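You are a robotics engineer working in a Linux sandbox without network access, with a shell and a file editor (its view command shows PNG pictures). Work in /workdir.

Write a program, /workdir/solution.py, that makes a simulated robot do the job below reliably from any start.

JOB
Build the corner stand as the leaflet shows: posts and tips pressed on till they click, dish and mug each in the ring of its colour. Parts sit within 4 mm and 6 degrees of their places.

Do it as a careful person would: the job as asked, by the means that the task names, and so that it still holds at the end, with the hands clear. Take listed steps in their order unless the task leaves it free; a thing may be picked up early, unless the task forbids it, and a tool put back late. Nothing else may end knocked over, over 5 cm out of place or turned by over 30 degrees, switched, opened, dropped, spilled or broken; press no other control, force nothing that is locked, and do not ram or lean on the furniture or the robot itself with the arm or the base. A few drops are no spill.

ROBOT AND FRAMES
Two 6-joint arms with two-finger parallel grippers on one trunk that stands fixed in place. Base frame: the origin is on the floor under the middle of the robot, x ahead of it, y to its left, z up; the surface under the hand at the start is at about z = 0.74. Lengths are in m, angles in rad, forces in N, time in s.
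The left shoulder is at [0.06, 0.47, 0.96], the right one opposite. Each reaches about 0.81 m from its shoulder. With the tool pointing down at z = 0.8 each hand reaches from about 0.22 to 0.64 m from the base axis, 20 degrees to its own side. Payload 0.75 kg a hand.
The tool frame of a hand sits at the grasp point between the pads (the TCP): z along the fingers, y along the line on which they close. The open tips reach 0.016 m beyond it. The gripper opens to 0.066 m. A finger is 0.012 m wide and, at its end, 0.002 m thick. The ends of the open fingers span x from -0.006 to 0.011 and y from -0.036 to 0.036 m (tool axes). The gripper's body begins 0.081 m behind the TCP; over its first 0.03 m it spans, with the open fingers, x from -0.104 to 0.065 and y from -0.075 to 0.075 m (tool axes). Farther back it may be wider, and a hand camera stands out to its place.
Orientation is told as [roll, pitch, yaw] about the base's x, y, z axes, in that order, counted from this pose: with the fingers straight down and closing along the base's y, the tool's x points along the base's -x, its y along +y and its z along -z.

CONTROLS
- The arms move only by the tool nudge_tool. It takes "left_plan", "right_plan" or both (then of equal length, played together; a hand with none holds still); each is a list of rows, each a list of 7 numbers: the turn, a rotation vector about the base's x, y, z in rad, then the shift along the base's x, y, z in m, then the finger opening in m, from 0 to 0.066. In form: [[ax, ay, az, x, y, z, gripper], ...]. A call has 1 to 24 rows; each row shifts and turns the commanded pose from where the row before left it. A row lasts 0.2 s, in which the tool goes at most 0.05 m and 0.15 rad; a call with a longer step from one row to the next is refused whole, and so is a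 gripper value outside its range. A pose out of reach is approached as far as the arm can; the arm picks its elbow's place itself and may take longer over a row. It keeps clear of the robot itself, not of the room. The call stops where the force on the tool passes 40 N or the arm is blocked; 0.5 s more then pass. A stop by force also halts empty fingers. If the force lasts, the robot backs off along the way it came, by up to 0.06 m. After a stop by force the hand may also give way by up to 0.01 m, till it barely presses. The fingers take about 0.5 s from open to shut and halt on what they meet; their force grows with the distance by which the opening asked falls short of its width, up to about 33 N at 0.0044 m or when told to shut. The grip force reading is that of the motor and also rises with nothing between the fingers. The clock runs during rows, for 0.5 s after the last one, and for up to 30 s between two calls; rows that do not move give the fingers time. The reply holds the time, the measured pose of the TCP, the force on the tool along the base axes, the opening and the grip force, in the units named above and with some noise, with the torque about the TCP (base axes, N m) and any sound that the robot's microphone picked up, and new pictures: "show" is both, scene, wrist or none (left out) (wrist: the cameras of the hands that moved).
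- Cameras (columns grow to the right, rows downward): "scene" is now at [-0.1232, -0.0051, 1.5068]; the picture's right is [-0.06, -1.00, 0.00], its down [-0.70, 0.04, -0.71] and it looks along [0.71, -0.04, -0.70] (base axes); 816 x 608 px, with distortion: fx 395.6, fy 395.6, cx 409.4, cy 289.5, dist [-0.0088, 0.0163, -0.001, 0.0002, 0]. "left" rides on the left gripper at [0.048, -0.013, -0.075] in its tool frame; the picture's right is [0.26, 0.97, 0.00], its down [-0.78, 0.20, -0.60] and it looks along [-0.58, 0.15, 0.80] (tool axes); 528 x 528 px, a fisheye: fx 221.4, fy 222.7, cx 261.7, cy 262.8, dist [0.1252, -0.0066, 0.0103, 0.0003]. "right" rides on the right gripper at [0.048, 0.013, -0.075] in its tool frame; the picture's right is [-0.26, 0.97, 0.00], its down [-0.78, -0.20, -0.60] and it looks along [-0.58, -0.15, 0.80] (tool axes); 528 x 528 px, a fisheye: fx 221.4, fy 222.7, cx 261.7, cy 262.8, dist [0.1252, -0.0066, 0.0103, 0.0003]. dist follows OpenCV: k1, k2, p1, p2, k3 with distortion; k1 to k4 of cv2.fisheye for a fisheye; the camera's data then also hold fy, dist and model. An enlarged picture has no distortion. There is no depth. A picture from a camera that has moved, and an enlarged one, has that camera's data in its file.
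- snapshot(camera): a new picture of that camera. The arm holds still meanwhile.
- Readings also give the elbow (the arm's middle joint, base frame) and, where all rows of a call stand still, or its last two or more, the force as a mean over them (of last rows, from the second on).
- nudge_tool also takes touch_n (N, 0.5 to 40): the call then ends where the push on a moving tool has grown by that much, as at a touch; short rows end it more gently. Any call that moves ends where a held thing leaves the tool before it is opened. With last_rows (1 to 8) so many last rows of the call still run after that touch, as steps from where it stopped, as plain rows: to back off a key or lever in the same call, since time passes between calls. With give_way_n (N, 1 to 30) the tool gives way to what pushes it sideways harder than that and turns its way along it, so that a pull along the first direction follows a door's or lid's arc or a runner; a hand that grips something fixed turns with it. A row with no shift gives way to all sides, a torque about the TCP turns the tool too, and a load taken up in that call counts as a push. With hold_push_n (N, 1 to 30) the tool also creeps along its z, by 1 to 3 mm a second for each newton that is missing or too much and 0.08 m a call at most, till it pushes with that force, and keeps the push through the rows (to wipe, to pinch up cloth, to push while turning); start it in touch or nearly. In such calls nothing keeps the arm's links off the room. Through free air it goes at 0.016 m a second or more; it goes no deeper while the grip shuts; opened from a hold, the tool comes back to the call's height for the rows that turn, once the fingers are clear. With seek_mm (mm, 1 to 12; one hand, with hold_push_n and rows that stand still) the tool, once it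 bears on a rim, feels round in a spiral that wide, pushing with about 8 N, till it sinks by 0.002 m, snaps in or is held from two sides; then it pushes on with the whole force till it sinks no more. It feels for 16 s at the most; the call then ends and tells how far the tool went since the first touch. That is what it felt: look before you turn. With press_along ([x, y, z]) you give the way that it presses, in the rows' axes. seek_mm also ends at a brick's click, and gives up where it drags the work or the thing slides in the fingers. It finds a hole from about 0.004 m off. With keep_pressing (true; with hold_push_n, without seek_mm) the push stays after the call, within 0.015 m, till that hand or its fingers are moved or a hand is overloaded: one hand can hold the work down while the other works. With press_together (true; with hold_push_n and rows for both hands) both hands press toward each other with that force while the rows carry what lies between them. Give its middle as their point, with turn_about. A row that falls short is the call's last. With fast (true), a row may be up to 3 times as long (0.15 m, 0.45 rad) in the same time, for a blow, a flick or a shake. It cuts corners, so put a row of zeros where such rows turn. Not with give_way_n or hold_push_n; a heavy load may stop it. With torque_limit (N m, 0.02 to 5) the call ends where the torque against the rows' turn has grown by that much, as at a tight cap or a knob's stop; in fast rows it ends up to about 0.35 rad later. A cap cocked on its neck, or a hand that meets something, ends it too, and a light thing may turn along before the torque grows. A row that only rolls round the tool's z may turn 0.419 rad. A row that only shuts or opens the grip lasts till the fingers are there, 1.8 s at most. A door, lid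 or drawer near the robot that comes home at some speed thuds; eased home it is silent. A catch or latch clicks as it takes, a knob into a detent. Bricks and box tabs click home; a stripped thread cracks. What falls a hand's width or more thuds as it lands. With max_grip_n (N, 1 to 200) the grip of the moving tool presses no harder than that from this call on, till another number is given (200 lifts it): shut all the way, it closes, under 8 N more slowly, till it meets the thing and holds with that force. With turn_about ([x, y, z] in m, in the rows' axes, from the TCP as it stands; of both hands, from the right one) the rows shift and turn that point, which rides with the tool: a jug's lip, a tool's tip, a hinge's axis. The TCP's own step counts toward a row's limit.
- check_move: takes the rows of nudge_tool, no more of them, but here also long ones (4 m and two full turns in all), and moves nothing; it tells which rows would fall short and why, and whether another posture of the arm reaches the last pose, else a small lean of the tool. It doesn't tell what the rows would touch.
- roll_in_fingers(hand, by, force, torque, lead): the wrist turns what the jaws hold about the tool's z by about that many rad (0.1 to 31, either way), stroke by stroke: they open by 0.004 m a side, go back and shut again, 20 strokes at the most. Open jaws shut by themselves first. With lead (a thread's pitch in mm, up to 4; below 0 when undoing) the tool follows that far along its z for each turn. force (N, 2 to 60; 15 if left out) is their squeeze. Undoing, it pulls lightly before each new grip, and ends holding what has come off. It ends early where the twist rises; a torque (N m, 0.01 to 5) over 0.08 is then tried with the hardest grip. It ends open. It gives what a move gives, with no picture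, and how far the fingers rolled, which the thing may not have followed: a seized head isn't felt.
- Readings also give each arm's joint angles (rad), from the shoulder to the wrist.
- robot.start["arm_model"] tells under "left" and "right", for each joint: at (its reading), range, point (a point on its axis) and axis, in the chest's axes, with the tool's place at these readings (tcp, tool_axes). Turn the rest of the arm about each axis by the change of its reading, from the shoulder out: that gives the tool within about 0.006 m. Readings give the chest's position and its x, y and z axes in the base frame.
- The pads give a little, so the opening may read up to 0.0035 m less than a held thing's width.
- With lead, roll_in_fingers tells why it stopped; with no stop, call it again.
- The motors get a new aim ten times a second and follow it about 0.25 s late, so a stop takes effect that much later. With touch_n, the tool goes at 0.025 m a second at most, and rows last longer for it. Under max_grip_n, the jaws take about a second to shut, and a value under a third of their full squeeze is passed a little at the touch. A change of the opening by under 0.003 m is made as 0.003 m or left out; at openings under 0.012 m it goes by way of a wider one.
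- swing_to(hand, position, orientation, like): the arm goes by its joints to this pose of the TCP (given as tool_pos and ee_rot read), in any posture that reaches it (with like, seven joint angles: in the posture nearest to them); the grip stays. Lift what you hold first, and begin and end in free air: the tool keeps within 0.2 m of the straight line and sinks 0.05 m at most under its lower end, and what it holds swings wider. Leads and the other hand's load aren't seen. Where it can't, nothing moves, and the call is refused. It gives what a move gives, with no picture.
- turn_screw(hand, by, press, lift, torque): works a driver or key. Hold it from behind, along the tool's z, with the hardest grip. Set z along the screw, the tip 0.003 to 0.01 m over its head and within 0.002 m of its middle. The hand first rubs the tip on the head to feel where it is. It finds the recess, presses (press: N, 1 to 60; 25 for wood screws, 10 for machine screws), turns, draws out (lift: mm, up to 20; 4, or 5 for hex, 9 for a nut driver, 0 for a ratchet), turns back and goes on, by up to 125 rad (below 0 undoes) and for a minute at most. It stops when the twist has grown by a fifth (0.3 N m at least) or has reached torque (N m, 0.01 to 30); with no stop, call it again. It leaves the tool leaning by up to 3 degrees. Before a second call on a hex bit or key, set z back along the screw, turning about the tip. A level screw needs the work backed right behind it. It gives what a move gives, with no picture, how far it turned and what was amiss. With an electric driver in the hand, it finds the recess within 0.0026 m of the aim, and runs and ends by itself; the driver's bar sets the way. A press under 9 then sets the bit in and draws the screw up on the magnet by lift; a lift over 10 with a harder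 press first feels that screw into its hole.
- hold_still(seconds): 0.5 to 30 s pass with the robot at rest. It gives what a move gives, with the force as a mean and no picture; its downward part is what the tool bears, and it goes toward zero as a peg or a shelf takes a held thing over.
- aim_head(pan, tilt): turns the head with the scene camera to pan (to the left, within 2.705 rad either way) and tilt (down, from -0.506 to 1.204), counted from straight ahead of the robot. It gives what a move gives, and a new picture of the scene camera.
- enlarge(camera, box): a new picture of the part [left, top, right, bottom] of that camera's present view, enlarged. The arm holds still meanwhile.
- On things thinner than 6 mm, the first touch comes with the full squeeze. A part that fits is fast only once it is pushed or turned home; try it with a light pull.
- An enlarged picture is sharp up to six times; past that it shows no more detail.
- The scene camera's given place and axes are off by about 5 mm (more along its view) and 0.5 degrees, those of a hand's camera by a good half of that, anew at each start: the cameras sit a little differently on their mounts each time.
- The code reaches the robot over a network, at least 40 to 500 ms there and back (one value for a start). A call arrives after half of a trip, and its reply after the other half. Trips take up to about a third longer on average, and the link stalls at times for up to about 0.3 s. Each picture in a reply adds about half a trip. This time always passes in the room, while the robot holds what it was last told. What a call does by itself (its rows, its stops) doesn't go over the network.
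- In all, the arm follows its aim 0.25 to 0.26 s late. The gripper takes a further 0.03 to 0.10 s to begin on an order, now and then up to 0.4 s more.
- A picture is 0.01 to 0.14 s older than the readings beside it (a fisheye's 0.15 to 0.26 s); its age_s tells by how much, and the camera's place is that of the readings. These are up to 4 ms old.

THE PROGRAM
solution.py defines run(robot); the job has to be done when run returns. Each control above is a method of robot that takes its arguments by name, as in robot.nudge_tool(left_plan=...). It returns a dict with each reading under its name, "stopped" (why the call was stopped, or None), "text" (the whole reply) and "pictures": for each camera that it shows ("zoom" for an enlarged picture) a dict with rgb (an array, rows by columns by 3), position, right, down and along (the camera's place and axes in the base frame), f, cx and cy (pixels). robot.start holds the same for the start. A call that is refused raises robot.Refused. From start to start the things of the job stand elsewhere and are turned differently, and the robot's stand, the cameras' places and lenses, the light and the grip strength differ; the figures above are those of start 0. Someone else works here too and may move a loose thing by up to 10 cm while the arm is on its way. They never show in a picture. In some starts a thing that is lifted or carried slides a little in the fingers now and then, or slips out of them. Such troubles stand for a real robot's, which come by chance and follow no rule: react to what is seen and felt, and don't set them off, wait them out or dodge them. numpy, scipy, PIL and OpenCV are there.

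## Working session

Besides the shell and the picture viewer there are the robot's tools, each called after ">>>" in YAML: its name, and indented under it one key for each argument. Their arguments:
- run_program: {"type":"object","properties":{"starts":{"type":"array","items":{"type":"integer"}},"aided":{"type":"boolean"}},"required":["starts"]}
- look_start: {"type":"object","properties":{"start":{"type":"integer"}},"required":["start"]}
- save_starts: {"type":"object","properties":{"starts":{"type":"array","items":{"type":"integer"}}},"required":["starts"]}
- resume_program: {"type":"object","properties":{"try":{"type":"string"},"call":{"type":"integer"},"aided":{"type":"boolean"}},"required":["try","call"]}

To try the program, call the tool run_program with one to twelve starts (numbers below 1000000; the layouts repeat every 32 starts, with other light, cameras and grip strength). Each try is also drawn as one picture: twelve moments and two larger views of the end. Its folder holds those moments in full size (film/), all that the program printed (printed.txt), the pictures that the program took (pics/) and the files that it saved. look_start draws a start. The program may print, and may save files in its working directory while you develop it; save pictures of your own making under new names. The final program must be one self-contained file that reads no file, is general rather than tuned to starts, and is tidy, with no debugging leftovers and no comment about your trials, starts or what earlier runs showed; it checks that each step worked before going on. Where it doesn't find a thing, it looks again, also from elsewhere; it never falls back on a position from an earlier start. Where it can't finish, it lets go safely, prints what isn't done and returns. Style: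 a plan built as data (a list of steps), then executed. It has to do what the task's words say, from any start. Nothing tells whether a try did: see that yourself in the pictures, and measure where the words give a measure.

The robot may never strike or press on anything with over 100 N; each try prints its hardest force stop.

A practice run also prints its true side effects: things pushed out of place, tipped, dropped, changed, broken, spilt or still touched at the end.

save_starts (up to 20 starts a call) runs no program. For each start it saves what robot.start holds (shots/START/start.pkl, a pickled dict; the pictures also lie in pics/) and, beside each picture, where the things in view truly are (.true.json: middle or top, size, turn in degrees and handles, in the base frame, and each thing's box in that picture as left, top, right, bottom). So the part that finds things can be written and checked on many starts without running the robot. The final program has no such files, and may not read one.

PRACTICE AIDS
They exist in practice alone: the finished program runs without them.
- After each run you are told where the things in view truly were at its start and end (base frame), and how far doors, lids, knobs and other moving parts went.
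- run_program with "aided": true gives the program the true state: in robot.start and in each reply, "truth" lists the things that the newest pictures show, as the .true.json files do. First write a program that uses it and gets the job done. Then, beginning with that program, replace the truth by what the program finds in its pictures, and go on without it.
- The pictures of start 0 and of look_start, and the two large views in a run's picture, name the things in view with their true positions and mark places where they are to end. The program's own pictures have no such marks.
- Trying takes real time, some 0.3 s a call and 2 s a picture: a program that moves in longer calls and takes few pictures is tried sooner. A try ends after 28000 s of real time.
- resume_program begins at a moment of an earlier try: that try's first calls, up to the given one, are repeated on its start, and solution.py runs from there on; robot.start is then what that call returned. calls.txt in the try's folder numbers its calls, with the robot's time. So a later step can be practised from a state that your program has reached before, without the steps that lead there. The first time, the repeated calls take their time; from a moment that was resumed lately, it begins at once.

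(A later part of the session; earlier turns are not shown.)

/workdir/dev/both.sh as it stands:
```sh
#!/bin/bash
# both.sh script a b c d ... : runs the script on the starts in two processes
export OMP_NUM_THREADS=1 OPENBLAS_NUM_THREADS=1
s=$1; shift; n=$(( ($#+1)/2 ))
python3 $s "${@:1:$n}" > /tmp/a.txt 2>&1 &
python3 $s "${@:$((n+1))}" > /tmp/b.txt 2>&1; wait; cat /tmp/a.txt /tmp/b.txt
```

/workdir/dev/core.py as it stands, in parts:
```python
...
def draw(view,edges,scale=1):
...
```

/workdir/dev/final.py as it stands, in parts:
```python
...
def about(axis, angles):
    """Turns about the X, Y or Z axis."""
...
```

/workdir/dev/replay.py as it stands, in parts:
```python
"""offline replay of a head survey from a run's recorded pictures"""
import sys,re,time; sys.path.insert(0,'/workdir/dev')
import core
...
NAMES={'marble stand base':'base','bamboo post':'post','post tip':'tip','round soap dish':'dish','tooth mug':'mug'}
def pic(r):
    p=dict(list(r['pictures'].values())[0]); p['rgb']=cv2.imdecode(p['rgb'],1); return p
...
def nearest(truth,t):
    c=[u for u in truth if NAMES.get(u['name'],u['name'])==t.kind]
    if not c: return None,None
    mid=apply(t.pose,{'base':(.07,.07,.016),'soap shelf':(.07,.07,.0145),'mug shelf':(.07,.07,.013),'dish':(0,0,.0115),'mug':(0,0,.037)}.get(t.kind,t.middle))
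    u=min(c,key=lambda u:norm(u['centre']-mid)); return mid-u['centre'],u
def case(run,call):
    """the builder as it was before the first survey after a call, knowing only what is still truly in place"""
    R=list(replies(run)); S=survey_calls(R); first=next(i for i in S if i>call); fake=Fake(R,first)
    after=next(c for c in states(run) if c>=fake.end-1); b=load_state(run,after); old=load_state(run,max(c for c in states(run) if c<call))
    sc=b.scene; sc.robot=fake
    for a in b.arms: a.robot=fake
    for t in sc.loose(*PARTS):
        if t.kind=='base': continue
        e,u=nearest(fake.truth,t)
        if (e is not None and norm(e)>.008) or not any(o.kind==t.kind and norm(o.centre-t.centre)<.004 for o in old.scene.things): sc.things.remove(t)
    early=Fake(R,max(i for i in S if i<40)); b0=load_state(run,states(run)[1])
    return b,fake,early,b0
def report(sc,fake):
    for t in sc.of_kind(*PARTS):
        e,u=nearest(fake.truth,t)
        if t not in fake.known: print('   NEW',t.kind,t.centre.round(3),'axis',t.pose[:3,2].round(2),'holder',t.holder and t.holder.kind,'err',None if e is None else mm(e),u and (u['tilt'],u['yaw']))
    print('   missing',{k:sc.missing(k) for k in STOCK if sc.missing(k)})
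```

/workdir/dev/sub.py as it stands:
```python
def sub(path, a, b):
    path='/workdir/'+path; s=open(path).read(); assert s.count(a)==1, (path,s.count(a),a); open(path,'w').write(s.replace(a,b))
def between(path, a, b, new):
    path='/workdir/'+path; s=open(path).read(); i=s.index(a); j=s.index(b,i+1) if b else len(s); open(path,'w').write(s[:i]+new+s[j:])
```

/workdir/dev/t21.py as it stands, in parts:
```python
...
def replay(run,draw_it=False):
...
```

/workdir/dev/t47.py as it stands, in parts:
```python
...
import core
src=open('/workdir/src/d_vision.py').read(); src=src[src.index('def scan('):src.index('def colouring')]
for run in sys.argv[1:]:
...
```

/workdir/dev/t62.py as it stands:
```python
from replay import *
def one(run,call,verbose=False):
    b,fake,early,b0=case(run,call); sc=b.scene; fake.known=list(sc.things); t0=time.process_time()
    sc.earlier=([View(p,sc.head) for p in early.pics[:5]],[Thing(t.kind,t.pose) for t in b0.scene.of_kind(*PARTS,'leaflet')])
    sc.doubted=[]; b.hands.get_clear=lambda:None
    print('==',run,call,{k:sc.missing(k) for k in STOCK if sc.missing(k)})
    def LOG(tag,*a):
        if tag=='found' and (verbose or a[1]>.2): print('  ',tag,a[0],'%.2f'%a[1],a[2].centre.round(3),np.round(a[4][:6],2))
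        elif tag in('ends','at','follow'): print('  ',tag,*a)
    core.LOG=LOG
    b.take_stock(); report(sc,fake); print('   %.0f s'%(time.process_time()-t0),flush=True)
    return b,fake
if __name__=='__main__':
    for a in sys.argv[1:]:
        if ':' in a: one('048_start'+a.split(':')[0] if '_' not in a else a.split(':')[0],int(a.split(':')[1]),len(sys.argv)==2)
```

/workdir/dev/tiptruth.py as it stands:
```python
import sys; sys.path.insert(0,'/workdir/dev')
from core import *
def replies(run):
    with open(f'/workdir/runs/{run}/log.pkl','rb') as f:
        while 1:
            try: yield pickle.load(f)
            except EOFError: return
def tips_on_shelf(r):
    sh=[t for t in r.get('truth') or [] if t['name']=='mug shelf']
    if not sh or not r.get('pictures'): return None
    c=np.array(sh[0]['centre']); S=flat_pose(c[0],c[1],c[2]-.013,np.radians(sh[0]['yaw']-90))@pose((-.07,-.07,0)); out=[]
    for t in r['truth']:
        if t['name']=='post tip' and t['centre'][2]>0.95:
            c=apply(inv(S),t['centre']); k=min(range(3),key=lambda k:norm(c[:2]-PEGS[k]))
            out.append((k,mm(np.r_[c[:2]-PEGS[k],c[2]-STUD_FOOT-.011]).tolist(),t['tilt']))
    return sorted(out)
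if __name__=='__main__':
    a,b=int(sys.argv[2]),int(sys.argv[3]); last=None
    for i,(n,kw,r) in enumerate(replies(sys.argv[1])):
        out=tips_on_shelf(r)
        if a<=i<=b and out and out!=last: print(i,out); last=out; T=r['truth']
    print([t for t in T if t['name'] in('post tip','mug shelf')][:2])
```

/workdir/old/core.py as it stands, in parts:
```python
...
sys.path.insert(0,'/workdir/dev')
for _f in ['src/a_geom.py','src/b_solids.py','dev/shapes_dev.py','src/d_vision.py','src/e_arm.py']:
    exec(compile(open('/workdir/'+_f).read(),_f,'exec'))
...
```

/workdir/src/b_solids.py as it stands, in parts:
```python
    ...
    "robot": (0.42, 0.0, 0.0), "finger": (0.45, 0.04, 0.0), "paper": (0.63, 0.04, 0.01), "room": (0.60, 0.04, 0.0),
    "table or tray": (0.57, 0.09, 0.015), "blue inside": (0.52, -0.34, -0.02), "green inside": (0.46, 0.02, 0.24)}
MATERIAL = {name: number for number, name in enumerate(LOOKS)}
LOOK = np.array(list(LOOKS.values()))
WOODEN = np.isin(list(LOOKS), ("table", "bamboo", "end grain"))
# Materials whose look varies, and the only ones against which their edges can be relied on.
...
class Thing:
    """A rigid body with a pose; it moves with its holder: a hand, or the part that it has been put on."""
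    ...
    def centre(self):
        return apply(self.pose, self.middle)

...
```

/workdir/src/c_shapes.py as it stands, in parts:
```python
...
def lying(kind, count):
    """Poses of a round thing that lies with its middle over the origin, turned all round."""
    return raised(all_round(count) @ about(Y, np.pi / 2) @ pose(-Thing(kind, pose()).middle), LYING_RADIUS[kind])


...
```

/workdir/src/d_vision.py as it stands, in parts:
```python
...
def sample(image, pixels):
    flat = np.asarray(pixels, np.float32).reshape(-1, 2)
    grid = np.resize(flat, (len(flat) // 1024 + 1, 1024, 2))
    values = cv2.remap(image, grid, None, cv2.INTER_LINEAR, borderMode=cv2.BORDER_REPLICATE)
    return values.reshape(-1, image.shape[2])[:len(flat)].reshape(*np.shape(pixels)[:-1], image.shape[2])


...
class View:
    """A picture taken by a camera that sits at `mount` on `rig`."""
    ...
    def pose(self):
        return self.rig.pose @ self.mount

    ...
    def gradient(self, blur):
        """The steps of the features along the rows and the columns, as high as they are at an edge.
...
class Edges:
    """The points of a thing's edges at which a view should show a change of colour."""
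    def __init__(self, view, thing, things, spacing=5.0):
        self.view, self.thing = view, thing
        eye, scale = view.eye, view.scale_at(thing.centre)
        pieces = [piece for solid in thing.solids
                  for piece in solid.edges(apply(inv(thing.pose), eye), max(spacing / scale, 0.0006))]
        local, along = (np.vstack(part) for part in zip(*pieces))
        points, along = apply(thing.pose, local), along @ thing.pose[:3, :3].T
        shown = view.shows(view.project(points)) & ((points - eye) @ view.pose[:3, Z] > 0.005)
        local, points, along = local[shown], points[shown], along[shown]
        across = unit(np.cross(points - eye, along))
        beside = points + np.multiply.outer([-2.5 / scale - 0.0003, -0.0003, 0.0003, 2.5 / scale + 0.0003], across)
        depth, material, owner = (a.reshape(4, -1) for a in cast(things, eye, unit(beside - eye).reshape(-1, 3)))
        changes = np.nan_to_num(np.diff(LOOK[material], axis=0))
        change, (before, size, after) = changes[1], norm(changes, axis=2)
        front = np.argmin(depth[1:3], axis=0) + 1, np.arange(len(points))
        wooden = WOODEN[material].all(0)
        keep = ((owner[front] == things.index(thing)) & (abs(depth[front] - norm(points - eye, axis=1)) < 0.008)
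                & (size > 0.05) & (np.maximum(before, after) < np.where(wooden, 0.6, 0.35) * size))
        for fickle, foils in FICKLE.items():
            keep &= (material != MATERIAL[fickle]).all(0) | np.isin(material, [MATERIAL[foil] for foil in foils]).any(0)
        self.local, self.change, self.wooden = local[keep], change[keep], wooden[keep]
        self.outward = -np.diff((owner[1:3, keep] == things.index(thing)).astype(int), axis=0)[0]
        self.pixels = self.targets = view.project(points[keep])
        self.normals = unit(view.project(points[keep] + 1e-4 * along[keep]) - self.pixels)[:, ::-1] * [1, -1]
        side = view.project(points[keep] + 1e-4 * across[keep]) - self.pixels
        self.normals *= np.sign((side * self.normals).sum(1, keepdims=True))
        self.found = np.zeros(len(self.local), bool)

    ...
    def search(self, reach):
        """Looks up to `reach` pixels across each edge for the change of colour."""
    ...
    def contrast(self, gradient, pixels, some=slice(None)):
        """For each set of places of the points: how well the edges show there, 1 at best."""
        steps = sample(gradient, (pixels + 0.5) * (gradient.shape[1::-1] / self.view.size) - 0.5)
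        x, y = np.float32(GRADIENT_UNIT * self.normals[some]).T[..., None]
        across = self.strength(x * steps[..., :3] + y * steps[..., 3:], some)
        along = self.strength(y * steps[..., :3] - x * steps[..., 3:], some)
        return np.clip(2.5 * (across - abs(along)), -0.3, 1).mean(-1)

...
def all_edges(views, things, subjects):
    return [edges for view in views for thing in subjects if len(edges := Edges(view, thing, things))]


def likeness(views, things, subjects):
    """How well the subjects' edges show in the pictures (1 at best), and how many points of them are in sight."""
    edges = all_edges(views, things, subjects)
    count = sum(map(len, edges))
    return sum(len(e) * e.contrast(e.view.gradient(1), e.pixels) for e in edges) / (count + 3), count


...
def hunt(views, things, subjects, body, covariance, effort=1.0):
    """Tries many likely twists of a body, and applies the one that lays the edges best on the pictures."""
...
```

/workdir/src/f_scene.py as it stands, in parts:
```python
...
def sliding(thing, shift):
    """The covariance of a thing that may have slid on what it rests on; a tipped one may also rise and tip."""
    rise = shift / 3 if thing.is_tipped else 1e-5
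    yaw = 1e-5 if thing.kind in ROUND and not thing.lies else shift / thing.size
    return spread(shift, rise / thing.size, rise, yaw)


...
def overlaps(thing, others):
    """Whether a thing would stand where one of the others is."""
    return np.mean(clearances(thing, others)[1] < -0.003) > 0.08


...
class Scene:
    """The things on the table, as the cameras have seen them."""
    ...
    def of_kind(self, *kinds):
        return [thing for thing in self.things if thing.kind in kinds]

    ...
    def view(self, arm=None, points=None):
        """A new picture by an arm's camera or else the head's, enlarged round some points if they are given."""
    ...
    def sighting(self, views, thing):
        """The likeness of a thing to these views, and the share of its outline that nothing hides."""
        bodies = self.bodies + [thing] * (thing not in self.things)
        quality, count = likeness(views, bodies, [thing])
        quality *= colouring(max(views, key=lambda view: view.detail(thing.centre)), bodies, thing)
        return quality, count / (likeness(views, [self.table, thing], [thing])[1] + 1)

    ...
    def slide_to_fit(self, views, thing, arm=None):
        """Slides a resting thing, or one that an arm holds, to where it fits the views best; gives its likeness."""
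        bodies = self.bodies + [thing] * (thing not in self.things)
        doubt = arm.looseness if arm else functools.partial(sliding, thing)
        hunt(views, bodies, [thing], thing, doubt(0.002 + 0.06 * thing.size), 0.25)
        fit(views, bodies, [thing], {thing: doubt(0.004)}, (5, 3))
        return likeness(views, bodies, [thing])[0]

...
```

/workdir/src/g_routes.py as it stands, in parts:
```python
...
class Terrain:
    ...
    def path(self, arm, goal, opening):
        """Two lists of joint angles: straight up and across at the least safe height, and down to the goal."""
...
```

```bash
cd /workdir; python3 - <<'E'
import sys; sys.path.insert(0,'/workdir/dev')
from sub import *
sub('dev/replay.py',"    u=min(c,key=lambda u:norm(u['centre']-mid)); return mid-u['centre'],u","    mid=mid-OFF; u=min(c,key=lambda u:norm(u['centre']-mid)); return mid-u['centre'],u")
sub('dev/replay.py',"def pic(r):","OFF=np.zeros(3)\ndef pic(r):")
sub('dev/replay.py',"    for a in b.arms: a.robot=fake\n","    for a in b.arms: a.robot=fake\n    OFF[:]=0; OFF[:]=nearest(fake.truth,sc.of_kind('base')[0])[0]\n")
sub('dev/replay.py',"norm(e)>.008","norm(e)>.01")
sub('dev/replay.py',"norm(o.centre-t.centre)<.004","norm(o.centre-t.centre)<.006")
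E
cat > /tmp/t.py <<'E'
import sys; sys.path.insert(0,'/workdir/dev')
from t62 import *
g0=Scene.guesses
def g(s,*a):
    r=g0(s,*a); print('guesses',[(t.centre.round(3).tolist()) for t in r]); return r
Scene.guesses=g
s0=core.scan
def sc(view,things,floors,kind,att,within):
    r=s0(view,things,floors,kind,att,within); r.sort(key=lambda x:-x[0]); print(kind,len(att),len(r),[(round(float(a),2),Thing(kind,f).centre.round(3).tolist()) for a,f in r[:2]]); return r
core.scan=sc
b,fake=one('048_start4011',404,True)
sc=b.scene; views=sc.surveyed
for u in fake.truth:
    if u['name']=='bamboo post' and u['tilt']>45:
        for flip in (0,np.pi):
            t=Thing('post',pose(np.r_[np.array(u['centre'])[:2]+OFF[:2],.745])@about(Z,np.radians(u['yaw'])+np.pi/2+flip)@lying('post',1)[0])
            print(u['centre'],u['yaw'],t.pose[:3,2].round(2),sc.slide_to_fit(views,t),sc.sighting(views,t),t.centre.round(3),overlaps(t,sc.of_kind(*PARTS)))
E
python3 /tmp/t.py 2>&1 | cut -c1-250
```

```text
== 048_start4011 404 {'post': 2}
   at post -0.01 0.99 [-1.6 -2.9 -6.9  2.2 -3.3  1.6]
post 1 113 [(0.18, [0.323, -0.117, 0.787]), (0.15, [0.32, -0.283, 0.787])]
post 1 249 [(0.41, [0.54, 0.145, 0.787]), (0.41, [0.543, 0.145, 0.787])]
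post 1 236 [(0.52, [0.456, -0.111, 0.787]), (0.51, [0.45, -0.111, 0.787])]
post 1 173 [(0.34, [0.393, 0.148, 0.787]), (0.34, [0.404, 0.148, 0.787])]
guesses [[0.456, -0.111, 0.787], [0.431, -0.108, 0.787], [0.478, -0.112, 0.787], [0.523, 0.142, 0.787], [0.546, 0.146, 0.787], [0.578, -0.112, 0.787], [0.537, -0.111, 0.787], [0.393, 0.148, 0.787]]
post 1 0 []
post 1 118 [(0.0, [0.539, -0.004, 0.806]), (0.0, [0.539, -0.006, 0.806])]
post 1 218 [(0.0, [0.653, 0.324, 0.818]), (0.0, [0.653, 0.321, 0.818])]
post 1 64 [(0.0, [0.651, 0.322, 0.818]), (0.0, [0.651, 0.319, 0.818])]
guesses []
   found post 0.11 [0.39  0.157 0.787] [0.11 0.09 0.06 0.03 0.   0.  ]
post 32 3616 [(0.77, [0.671, -0.14, 0.749]), (0.77, [0.671, -0.138, 0.749])]
post 32 7968 [(0.78, [0.672, -0.156, 0.749]), (0.77, [0.673, -0.158, 0.749])]
post 32 7552 [(0.53, [0.56, 0.15, 0.749]), (0.53, [0.484, -0.112, 0.749])]
post 32 5536 [(0.42, [0.763, 0.213, 0.749]), (0.42, [0.792, 0.218, 0.749])]
guesses [[0.672, -0.156, 0.749], [0.67, -0.13, 0.749], [0.671, -0.181, 0.749], [0.55, 0.146, 0.749], [0.673, -0.205, 0.749], [0.604, -0.112, 0.749], [0.484, -0.112, 0.749], [0.573, -0.111, 0.749]]
post 32 0 []
post 32 3776 [(0.0, [0.539, -0.004, 0.768]), (0.0, [0.539, -0.006, 0.768])]
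post 32 6976 [(0.0, [0.653, 0.324, 0.78]), (0.0, [0.653, 0.321, 0.78])]
post 32 2048 [(0.0, [0.651, 0.322, 0.78]), (0.0, [0.651, 0.319, 0.78])]
guesses []
   found post 0.01 [ 0.577 -0.121  0.749] [0.01 0.   0.   0.   0.   0.  ]
   missing {'post': 2}
   20 s
[0.478, -0.161, 0.754] -51.0 [0.78 0.63 0.  ] 0.05542305 (np.float32(0.05542305), 1.0222222222222221) [ 0.473 -0.16   0.754] False
[0.478, -0.161, 0.754] -51.0 [-0.78 -0.63  0.  ] 0.1738873 (np.float32(0.1738873), 1.0352112676056338) [ 0.476 -0.158  0.754] False
[0.532, -0.192, 0.754] 116.0 [-0.9  -0.44  0.  ] 0.08828824 (np.float32(0.08828824), 1.0551724137931036) [ 0.533 -0.187  0.754] False
[0.532, -0.192, 0.754] 116.0 [0.9  0.44 0.  ] 0.104713365 (np.float32(0.104713365), 1.0507246376811594) [ 0.53  -0.188  0.754] False
```

```bash
cd /workdir; cat > /tmp/t.py <<'E'
import sys; sys.path.insert(0,'/workdir/dev')
from t62 import *
b,fake,early,b0=case('048_start4011',404); sc=b.scene
for t in sc.things: print(t.kind,t.centre.round(3),t.pose[:3,0].round(2))
print([ (u['name'],u['centre'],u['yaw']) for u in fake.truth if 'tray' in u['name']],OFF)
views=[View(p,sc.head) for p in fake.pics[:5]]
P=[]
for u in fake.truth:
    if u['name']=='bamboo post' and u['tilt']>45:
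        P.append(Thing('post',pose(np.r_[np.array(u['centre'])[:2]+OFF[:2],.745])@about(Z,np.radians(u['yaw'])+np.pi/2)@lying('post',1)[0]))
E=all_edges(views[2:3],sc.bodies+P,P+sc.of_kind('tray'))
for e in E: e.search(3)
im=draw(views[2],E,2)[...,::-1]; cv2.imwrite('/workdir/pics/t.png',im[250:1150,650:1500])
E
python3 /tmp/t.py
```

```text
table [0.7   0.025 0.725] [1. 0. 0.]
tray [ 0.492 -0.208  0.746] [-1.   -0.01 -0.  ]
tray [0.499 0.26  0.746] [ 1.   -0.03 -0.  ]
leaflet [0.769 0.    0.874] [ 1.  0. -0.]
soap shelf [0.455 0.045 0.859] [-0.97 -0.23 -0.  ]
mug shelf [0.583 0.256 0.758] [-1.    0.03  0.  ]
base [0.456 0.045 0.757] [-0.97 -0.23  0.  ]
post [0.497 0.112 0.909] [ 0.23 -0.97  0.  ]
post [0.523 0.007 0.807] [ 0.23 -0.97  0.  ]
post [0.391 0.087 0.807] [ 0.85 -0.52  0.  ]
post [0.497 0.113 0.807] [ 0.85 -0.52  0.  ]
mug [ 0.61  -0.25   0.783] [ 1.  0. -0.]
tip [ 0.442 -0.084  0.751] [ 1. -0. -0.]
tip [ 0.624 -0.082  0.751] [ 1.  0. -0.]
tip [ 0.342 -0.183  0.756] [1. 0. 0.]
tray pin [ 0.528 -0.207  0.75 ] [1. 0. 0.]
tray pin [ 0.529 -0.152  0.75 ] [1. 0. 0.]
tray pin [ 0.53  -0.262  0.75 ] [1. 0. 0.]
tray pin [ 0.462 -0.152  0.75 ] [1. 0. 0.]
dish [0.46  0.052 0.872] [ 0.5   0.86 -0.  ]
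tray pin [ 0.463 -0.262  0.75 ] [1. 0. 0.]
tray pin [ 0.463 -0.208  0.749] [1. 0. 0.]
[] [-0.0023  0.0046 -0.    ]
```

View /workdir/pics/t.png

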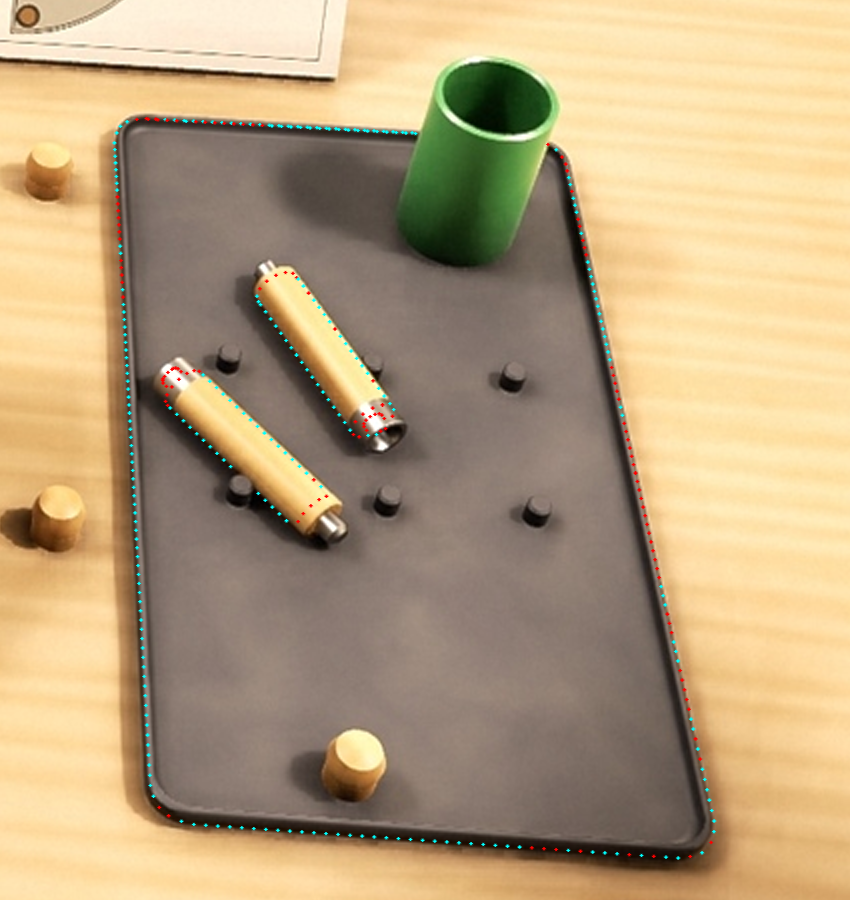

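```bash
cd /workdir; cat >> /tmp/t.py <<'E'
for t in P:
    B=sc.bodies+[t]
    print([(len(e),round(float(e.contrast(e.view.gradient(1),e.pixels)),2)) for e in all_edges(views,B,[t])])
    fit(views,B,[t],{t:sliding(t,.004)},(5,3)); print(t.centre,[(len(e),round(float(e.contrast(e.view.gradient(1),e.pixels)),2)) for e in all_edges(views,B,[t])])
    e=Edges(views[2],t,B); g=views[2].gradient(1); st=sample(g,e.pixels); x,y=np.float32(GRADIENT_UNIT*e.normals).T[...,None]
    print(st.dtype,np.c_[x*st[:,:3]+y*st[:,3:],e.change,e.normals][-40::8].round(2))
    hunt(views,B,[t],t,sliding(t,.005),.25); print(t.centre,likeness(views,B,[t]))
E
python3 /tmp/t.py | tail -18
```

```text
tray pin [ 0.463 -0.208  0.749] [1. 0. 0.]
[] [-0.0023  0.0046 -0.    ]
[(26, -0.0), (53, 0.18), (57, 0.14)]
[ 0.4729 -0.1599  0.754 ] [(26, -0.06), (54, 0.12), (57, 0.04)]
int16 [[ 0.01  0.06  0.02  0.05  0.32  0.02  0.5   0.87]
 [ 0.25  0.01  0.05  0.05  0.32  0.02  0.69 -0.72]
 [ 0.15  0.02  0.02  0.05  0.32  0.02  0.69 -0.72]
 [-0.09 -0.   -0.03 -0.05 -0.32 -0.02  0.69 -0.73]
 [-0.09 -0.03 -0.03 -0.05 -0.32 -0.02  0.69 -0.73]]
[ 0.4698 -0.1599  0.754 ] (np.float32(0.27724618), 136)
[(26, 0.04), (62, 0.21), (65, 0.2)]
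[ 0.533  -0.1868  0.754 ] [(26, -0.03), (62, 0.11), (65, 0.11)]
int16 [[-0.05 -0.04 -0.01 -0.08 -0.25 -0.02 -0.73  0.68]
 [ 0.09 -0.    0.04  0.05  0.32  0.02 -0.81  0.59]
 [ 0.24 -0.2   0.03  0.05  0.32  0.02 -0.81  0.59]
 [-0.11 -0.08 -0.   -0.05 -0.32 -0.02 -0.81  0.58]
 [-0.12 -0.04 -0.01 -0.05 -0.32 -0.02 -0.81  0.58]]
[ 0.533  -0.1845  0.754 ] (np.float32(0.309442), 153)
```

```bash
cd /workdir; python3 - <<'E'
import sys; sys.path.insert(0,'/workdir/dev')
from sub import *
sub('src/b_solids.py','''"green inside": (0.46, 0.02, 0.24)}''','''"green inside": (0.46, 0.02, 0.24),
    "lying bamboo": (0.63, 0.24, 0.02)}''')
sub('src/b_solids.py','("table", "bamboo", "end grain"))','("table", "bamboo", "end grain", "lying bamboo"))')
sub('src/d_vision.py','''        changes = np.nan_to_num(np.diff(LOOK[material], axis=0))
''','''        lit = (material == MATERIAL["bamboo"]) & (thing.kind == "post" and thing.lies)
        changes = np.nan_to_num(np.diff(LOOK[np.where(lit, MATERIAL["lying bamboo"], material)], axis=0))
''')
sub('dev/replay.py',"        if t not in fake.known: print(","        if t not in fake.known and (t.lies or t.is_tipped or t.holder or e is None or norm(e)>.005 or 1): print(")
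sub('dev/t62.py',"if tag=='found' and (verbose or a[1]>.2):","if tag=='found' and (verbose or a[1]>.3):")
E
bash dev/both.sh dev/t62.py 4011:404 4004:294 4021:110 4011:111 4011:431 4008:635 4001:61 4014:116 4014:458 4025:476 2>&1 | cut -c1-160
```

```text
== 048_start4011 404 {'post': 2}
   at post -0.01 0.99 [-1.6 -2.9 -6.9  2.2 -3.3  1.6]
   missing {'post': 2}
   20 s
== 048_start4004 294 {'soap shelf': 1}
   at soap shelf 0.0 0.87 [-0.  -1.4 -3.5  5.8  3.3  4.1]
   found soap shelf 0.94 [0.444 0.285 0.766] [0.94 0.61 0.49 0.16 0.04 0.02]
   NEW soap shelf [0.443 0.284 0.769] axis [0.03 0.13 0.99] holder None err [0.2 0.4 1.1] (8, -104.0)
   missing {}
   12 s
== 048_start4021 110 {'post': 1}
   at post -0.03 0.99 [-1.5 -2.7 -6.8  1.4  0.5 -0.2]
   found post 0.62 [0.425 0.011 0.749] [0.62 0.5  0.   0.   0.   0.  ]
   ends [(56, 84, np.float64(0.119)), (57, 85, np.float64(0.138)), (57, 85, np.float64(0.133))]
   NEW post [0.425 0.011 0.749] axis [-0.69  0.72  0.  ] holder None err [ -1.7 -15.    0. ] (90, 44.0)
   missing {}
   17 s
== 048_start4011 111 {'post': 1}
   at post -0.02 0.99 [-1.9 -2.8 -7.2  2.3  0.2  0.5]
   missing {'post': 1}
   17 s
== 048_start4011 431 {'post': 2, 'tip': 1}
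   at post -0.0 0.97 [-2.1 -4.  -7.9  1.8 -2.2  0.1]
   found tip 0.50 [ 0.567 -0.092  0.75 ] [0.5  0.48 0.45 0.43 0.4  0.38]
   NEW tip [ 0.567 -0.092  0.75 ] axis [-0.03  1.    0.  ] holder None err [ 6.7 -2.5 -1.5] (153, 42.0)
   missing {'post': 2}
   30 s
== 048_start4008 635 {'tip': 2}
   at tip 0.0 0.89 [-0.4 -4.3  4.5  3.2  0.9 -0.2]
   found tip 0.71 [ 0.462 -0.081  0.75 ] [0.71 0.67 0.53 0.5  0.29 0.22]
   NEW tip [ 0.462 -0.081  0.75 ] axis [-0.62  0.78  0.  ] holder None err [-1.3  3.3  0.5] (84, -146.0)
   missing {'tip': 1}
   26 s
== 048_start4001 61 {'soap shelf': 1, 'mug shelf': 1, 'post': 6, 'mug': 1, 'dish': 1, 'tip': 3}
   at post 0.0 1.0 [ -2.2   2.8 -12.3  -2.   -2.7   0.2]
   found soap shelf 0.94 [0.345 0.303 0.759] [0.94 0.94 0.53 0.53 0.53 0.53]
   found mug shelf 0.94 [0.515 0.304 0.758] [0.94 0.53 0.53 0.52 0.51 0.  ]
   found post 0.85 [ 0.47  -0.233  0.792] [0.85 0.77 0.77 0.76 0.67 0.67]
   found post 0.77 [ 0.405 -0.231  0.792] [0.77 0.77 0.77 0.67 0.67 0.6 ]
   found post 0.77 [ 0.474 -0.123  0.792] [0.77 0.77 0.67 0.67 0.6 ]
   found post 0.67 [ 0.407 -0.176  0.792] [0.67 0.67 0.6  0.  ]
   found post 0.62 [ 0.472 -0.178  0.792] [0.62 0.  ]
   found post 0.56 [ 0.427 -0.061  0.757] [0.56 0.53 0.52 0.41 0.   0.  ]
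   ends [(65, 54, np.float64(0.036)), (66, 54, np.float64(0.099)), (66, 54, np.float64(0.093))]
   found mug 0.80 [ 0.54  -0.177  0.783] [0.8  0.15 0.   0.  ]
   found dish 0.85 [ 0.644 -0.238  0.753] [0.85 0.85 0.85 0.   0.   0.  ]
   found tip 0.69 [ 0.389 -0.047  0.751] [0.69 0.56 0.43 0.4  0.4  0.39]
   found tip 0.56 [ 0.295 -0.055  0.751] [0.56 0.4  0.38 0.34 0.34 0.29]
   found tip 0.40 [ 0.363 -0.194  0.756] [0.4  0.34 0.34 0.29 0.28 0.27]
   NEW soap shelf [0.345 0.302 0.759] axis [-0. -0.  1.] holder None err [0.3 0.9 0.5] (0, -90.0)
   NEW mug shelf [0.515 0.303 0.758] axis [-0.  0.  1.] holder None err [ 0.6  0.9 -0. ] (0, -90.0)
   NEW post [ 0.47  -0.233  0.792] axis [0. 0. 1.] holder None err [-1.   0.3  0. ] (0, -92.0)
   NEW post [ 0.405 -0.231  0.792] axis [ 0. -0.  1.] holder None err [-1.3  0.2  0. ] (0, -92.0)
   NEW post [ 0.474 -0.123  0.792] axis [-0.  0.  1.] holder None err [-0.7  0.2  0. ] (0, -92.0)
   NEW post [ 0.407 -0.176  0.792] axis [-0.  0.  1.] holder None err [-0.6  0.2  0. ] (0, -92.0)
   NEW post [ 0.472 -0.178  0.792] axis [0. 0. 1.] holder None err [-0.4  0.1  0. ] (0, -92.0)
   NEW post [ 0.427 -0.061  0.757] axis [-0.03  0.99 -0.13] holder None err [-0.9  0.6  0.8] (101, 14.0)
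   NEW mug [ 0.54  -0.177  0.783] axis [-0. -0.  1.] holder None err [-0.2  0.2  0. ] (0, -33.0)
   NEW dish [ 0.644 -0.238  0.753] axis [0. 0. 1.] holder None err [ 0.7 -1.1 -0.5] (0, -125.0)
   NEW tip [ 0.389 -0.047  0.751] axis [ 0. -0.  1.] holder None err [-0.2  0.3  0. ] (0, -67.0)
   NEW tip [ 0.295 -0.055  0.751] axis [ 0. -0.  1.] holder None err [-0.4  0.4  0. ] (0, 66.0)
   NEW tip [ 0.363 -0.194  0.756] axis [-0.  0.  1.] holder None err [-0.1 -0.4  0. ] (0, 75.0)
   missing {}
   52 s
== 048_start4014 116 {'post': 1}
   at post -0.04 1.01 [-0.9  3.7 -8.3 -2.6 -2.7  0.2]
   found post 0.64 [ 0.419 -0.069  0.749] [0.64 0.   0.   0.   0.   0.  ]
   ends [(28, 69, np.float64(0.053)), (28, 69, np.float64(0.035)), (28, 69, np.float64(0.053))]
   NEW post [ 0.419 -0.069  0.749] axis [-0.11  0.99 -0.  ] holder None err [-8.7 -1.7 -0. ] (90, 11.0)
   missing {}
   18 s
== 048_start4014 458 {'post': 1}
   at post 0.01 1.01 [-0.4 -4.9 10.   4.3  3.2 -0. ]
   found post 0.33 [0.436 0.136 0.787] [0.33 0.09 0.01 0.   0.   0.  ]
   found post 0.68 [ 0.427 -0.068  0.749] [0.68 0.55 0.54 0.54 0.16 0.  ]
   ends [(54, 73, np.float64(0.138)), (54, 73, np.float64(0.164)), (54, 73, np.float64(0.173))]
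   NEW post [ 0.427 -0.068  0.749] axis [-0.16  0.99 -0.  ] holder None err [-1.5 -1.2 -0. ] (90, 11.0)
   missing {}
   21 s
== 048_start4025 476 {'mug shelf': 1}
   at mug shelf -0.0 0.64 [-0.1 -0.5  1.9 -1.5  0.5  1.1]
   missing {'mug shelf': 1}
   9 s
```

```bash
cd /workdir; ls; wc -l src/*.py; cat dev/cfg.json; nproc
```

```text
dev
old
pics
runs
shots
solution.py
src
start0
    96 src/a_geom.py
   195 src/b_solids.py
   120 src/c_shapes.py
   358 src/d_vision.py
   252 src/e_arm.py
   427 src/f_scene.py
   264 src/g_routes.py
   501 src/h_job.py
  2213 total
{"dump":1}
2
```

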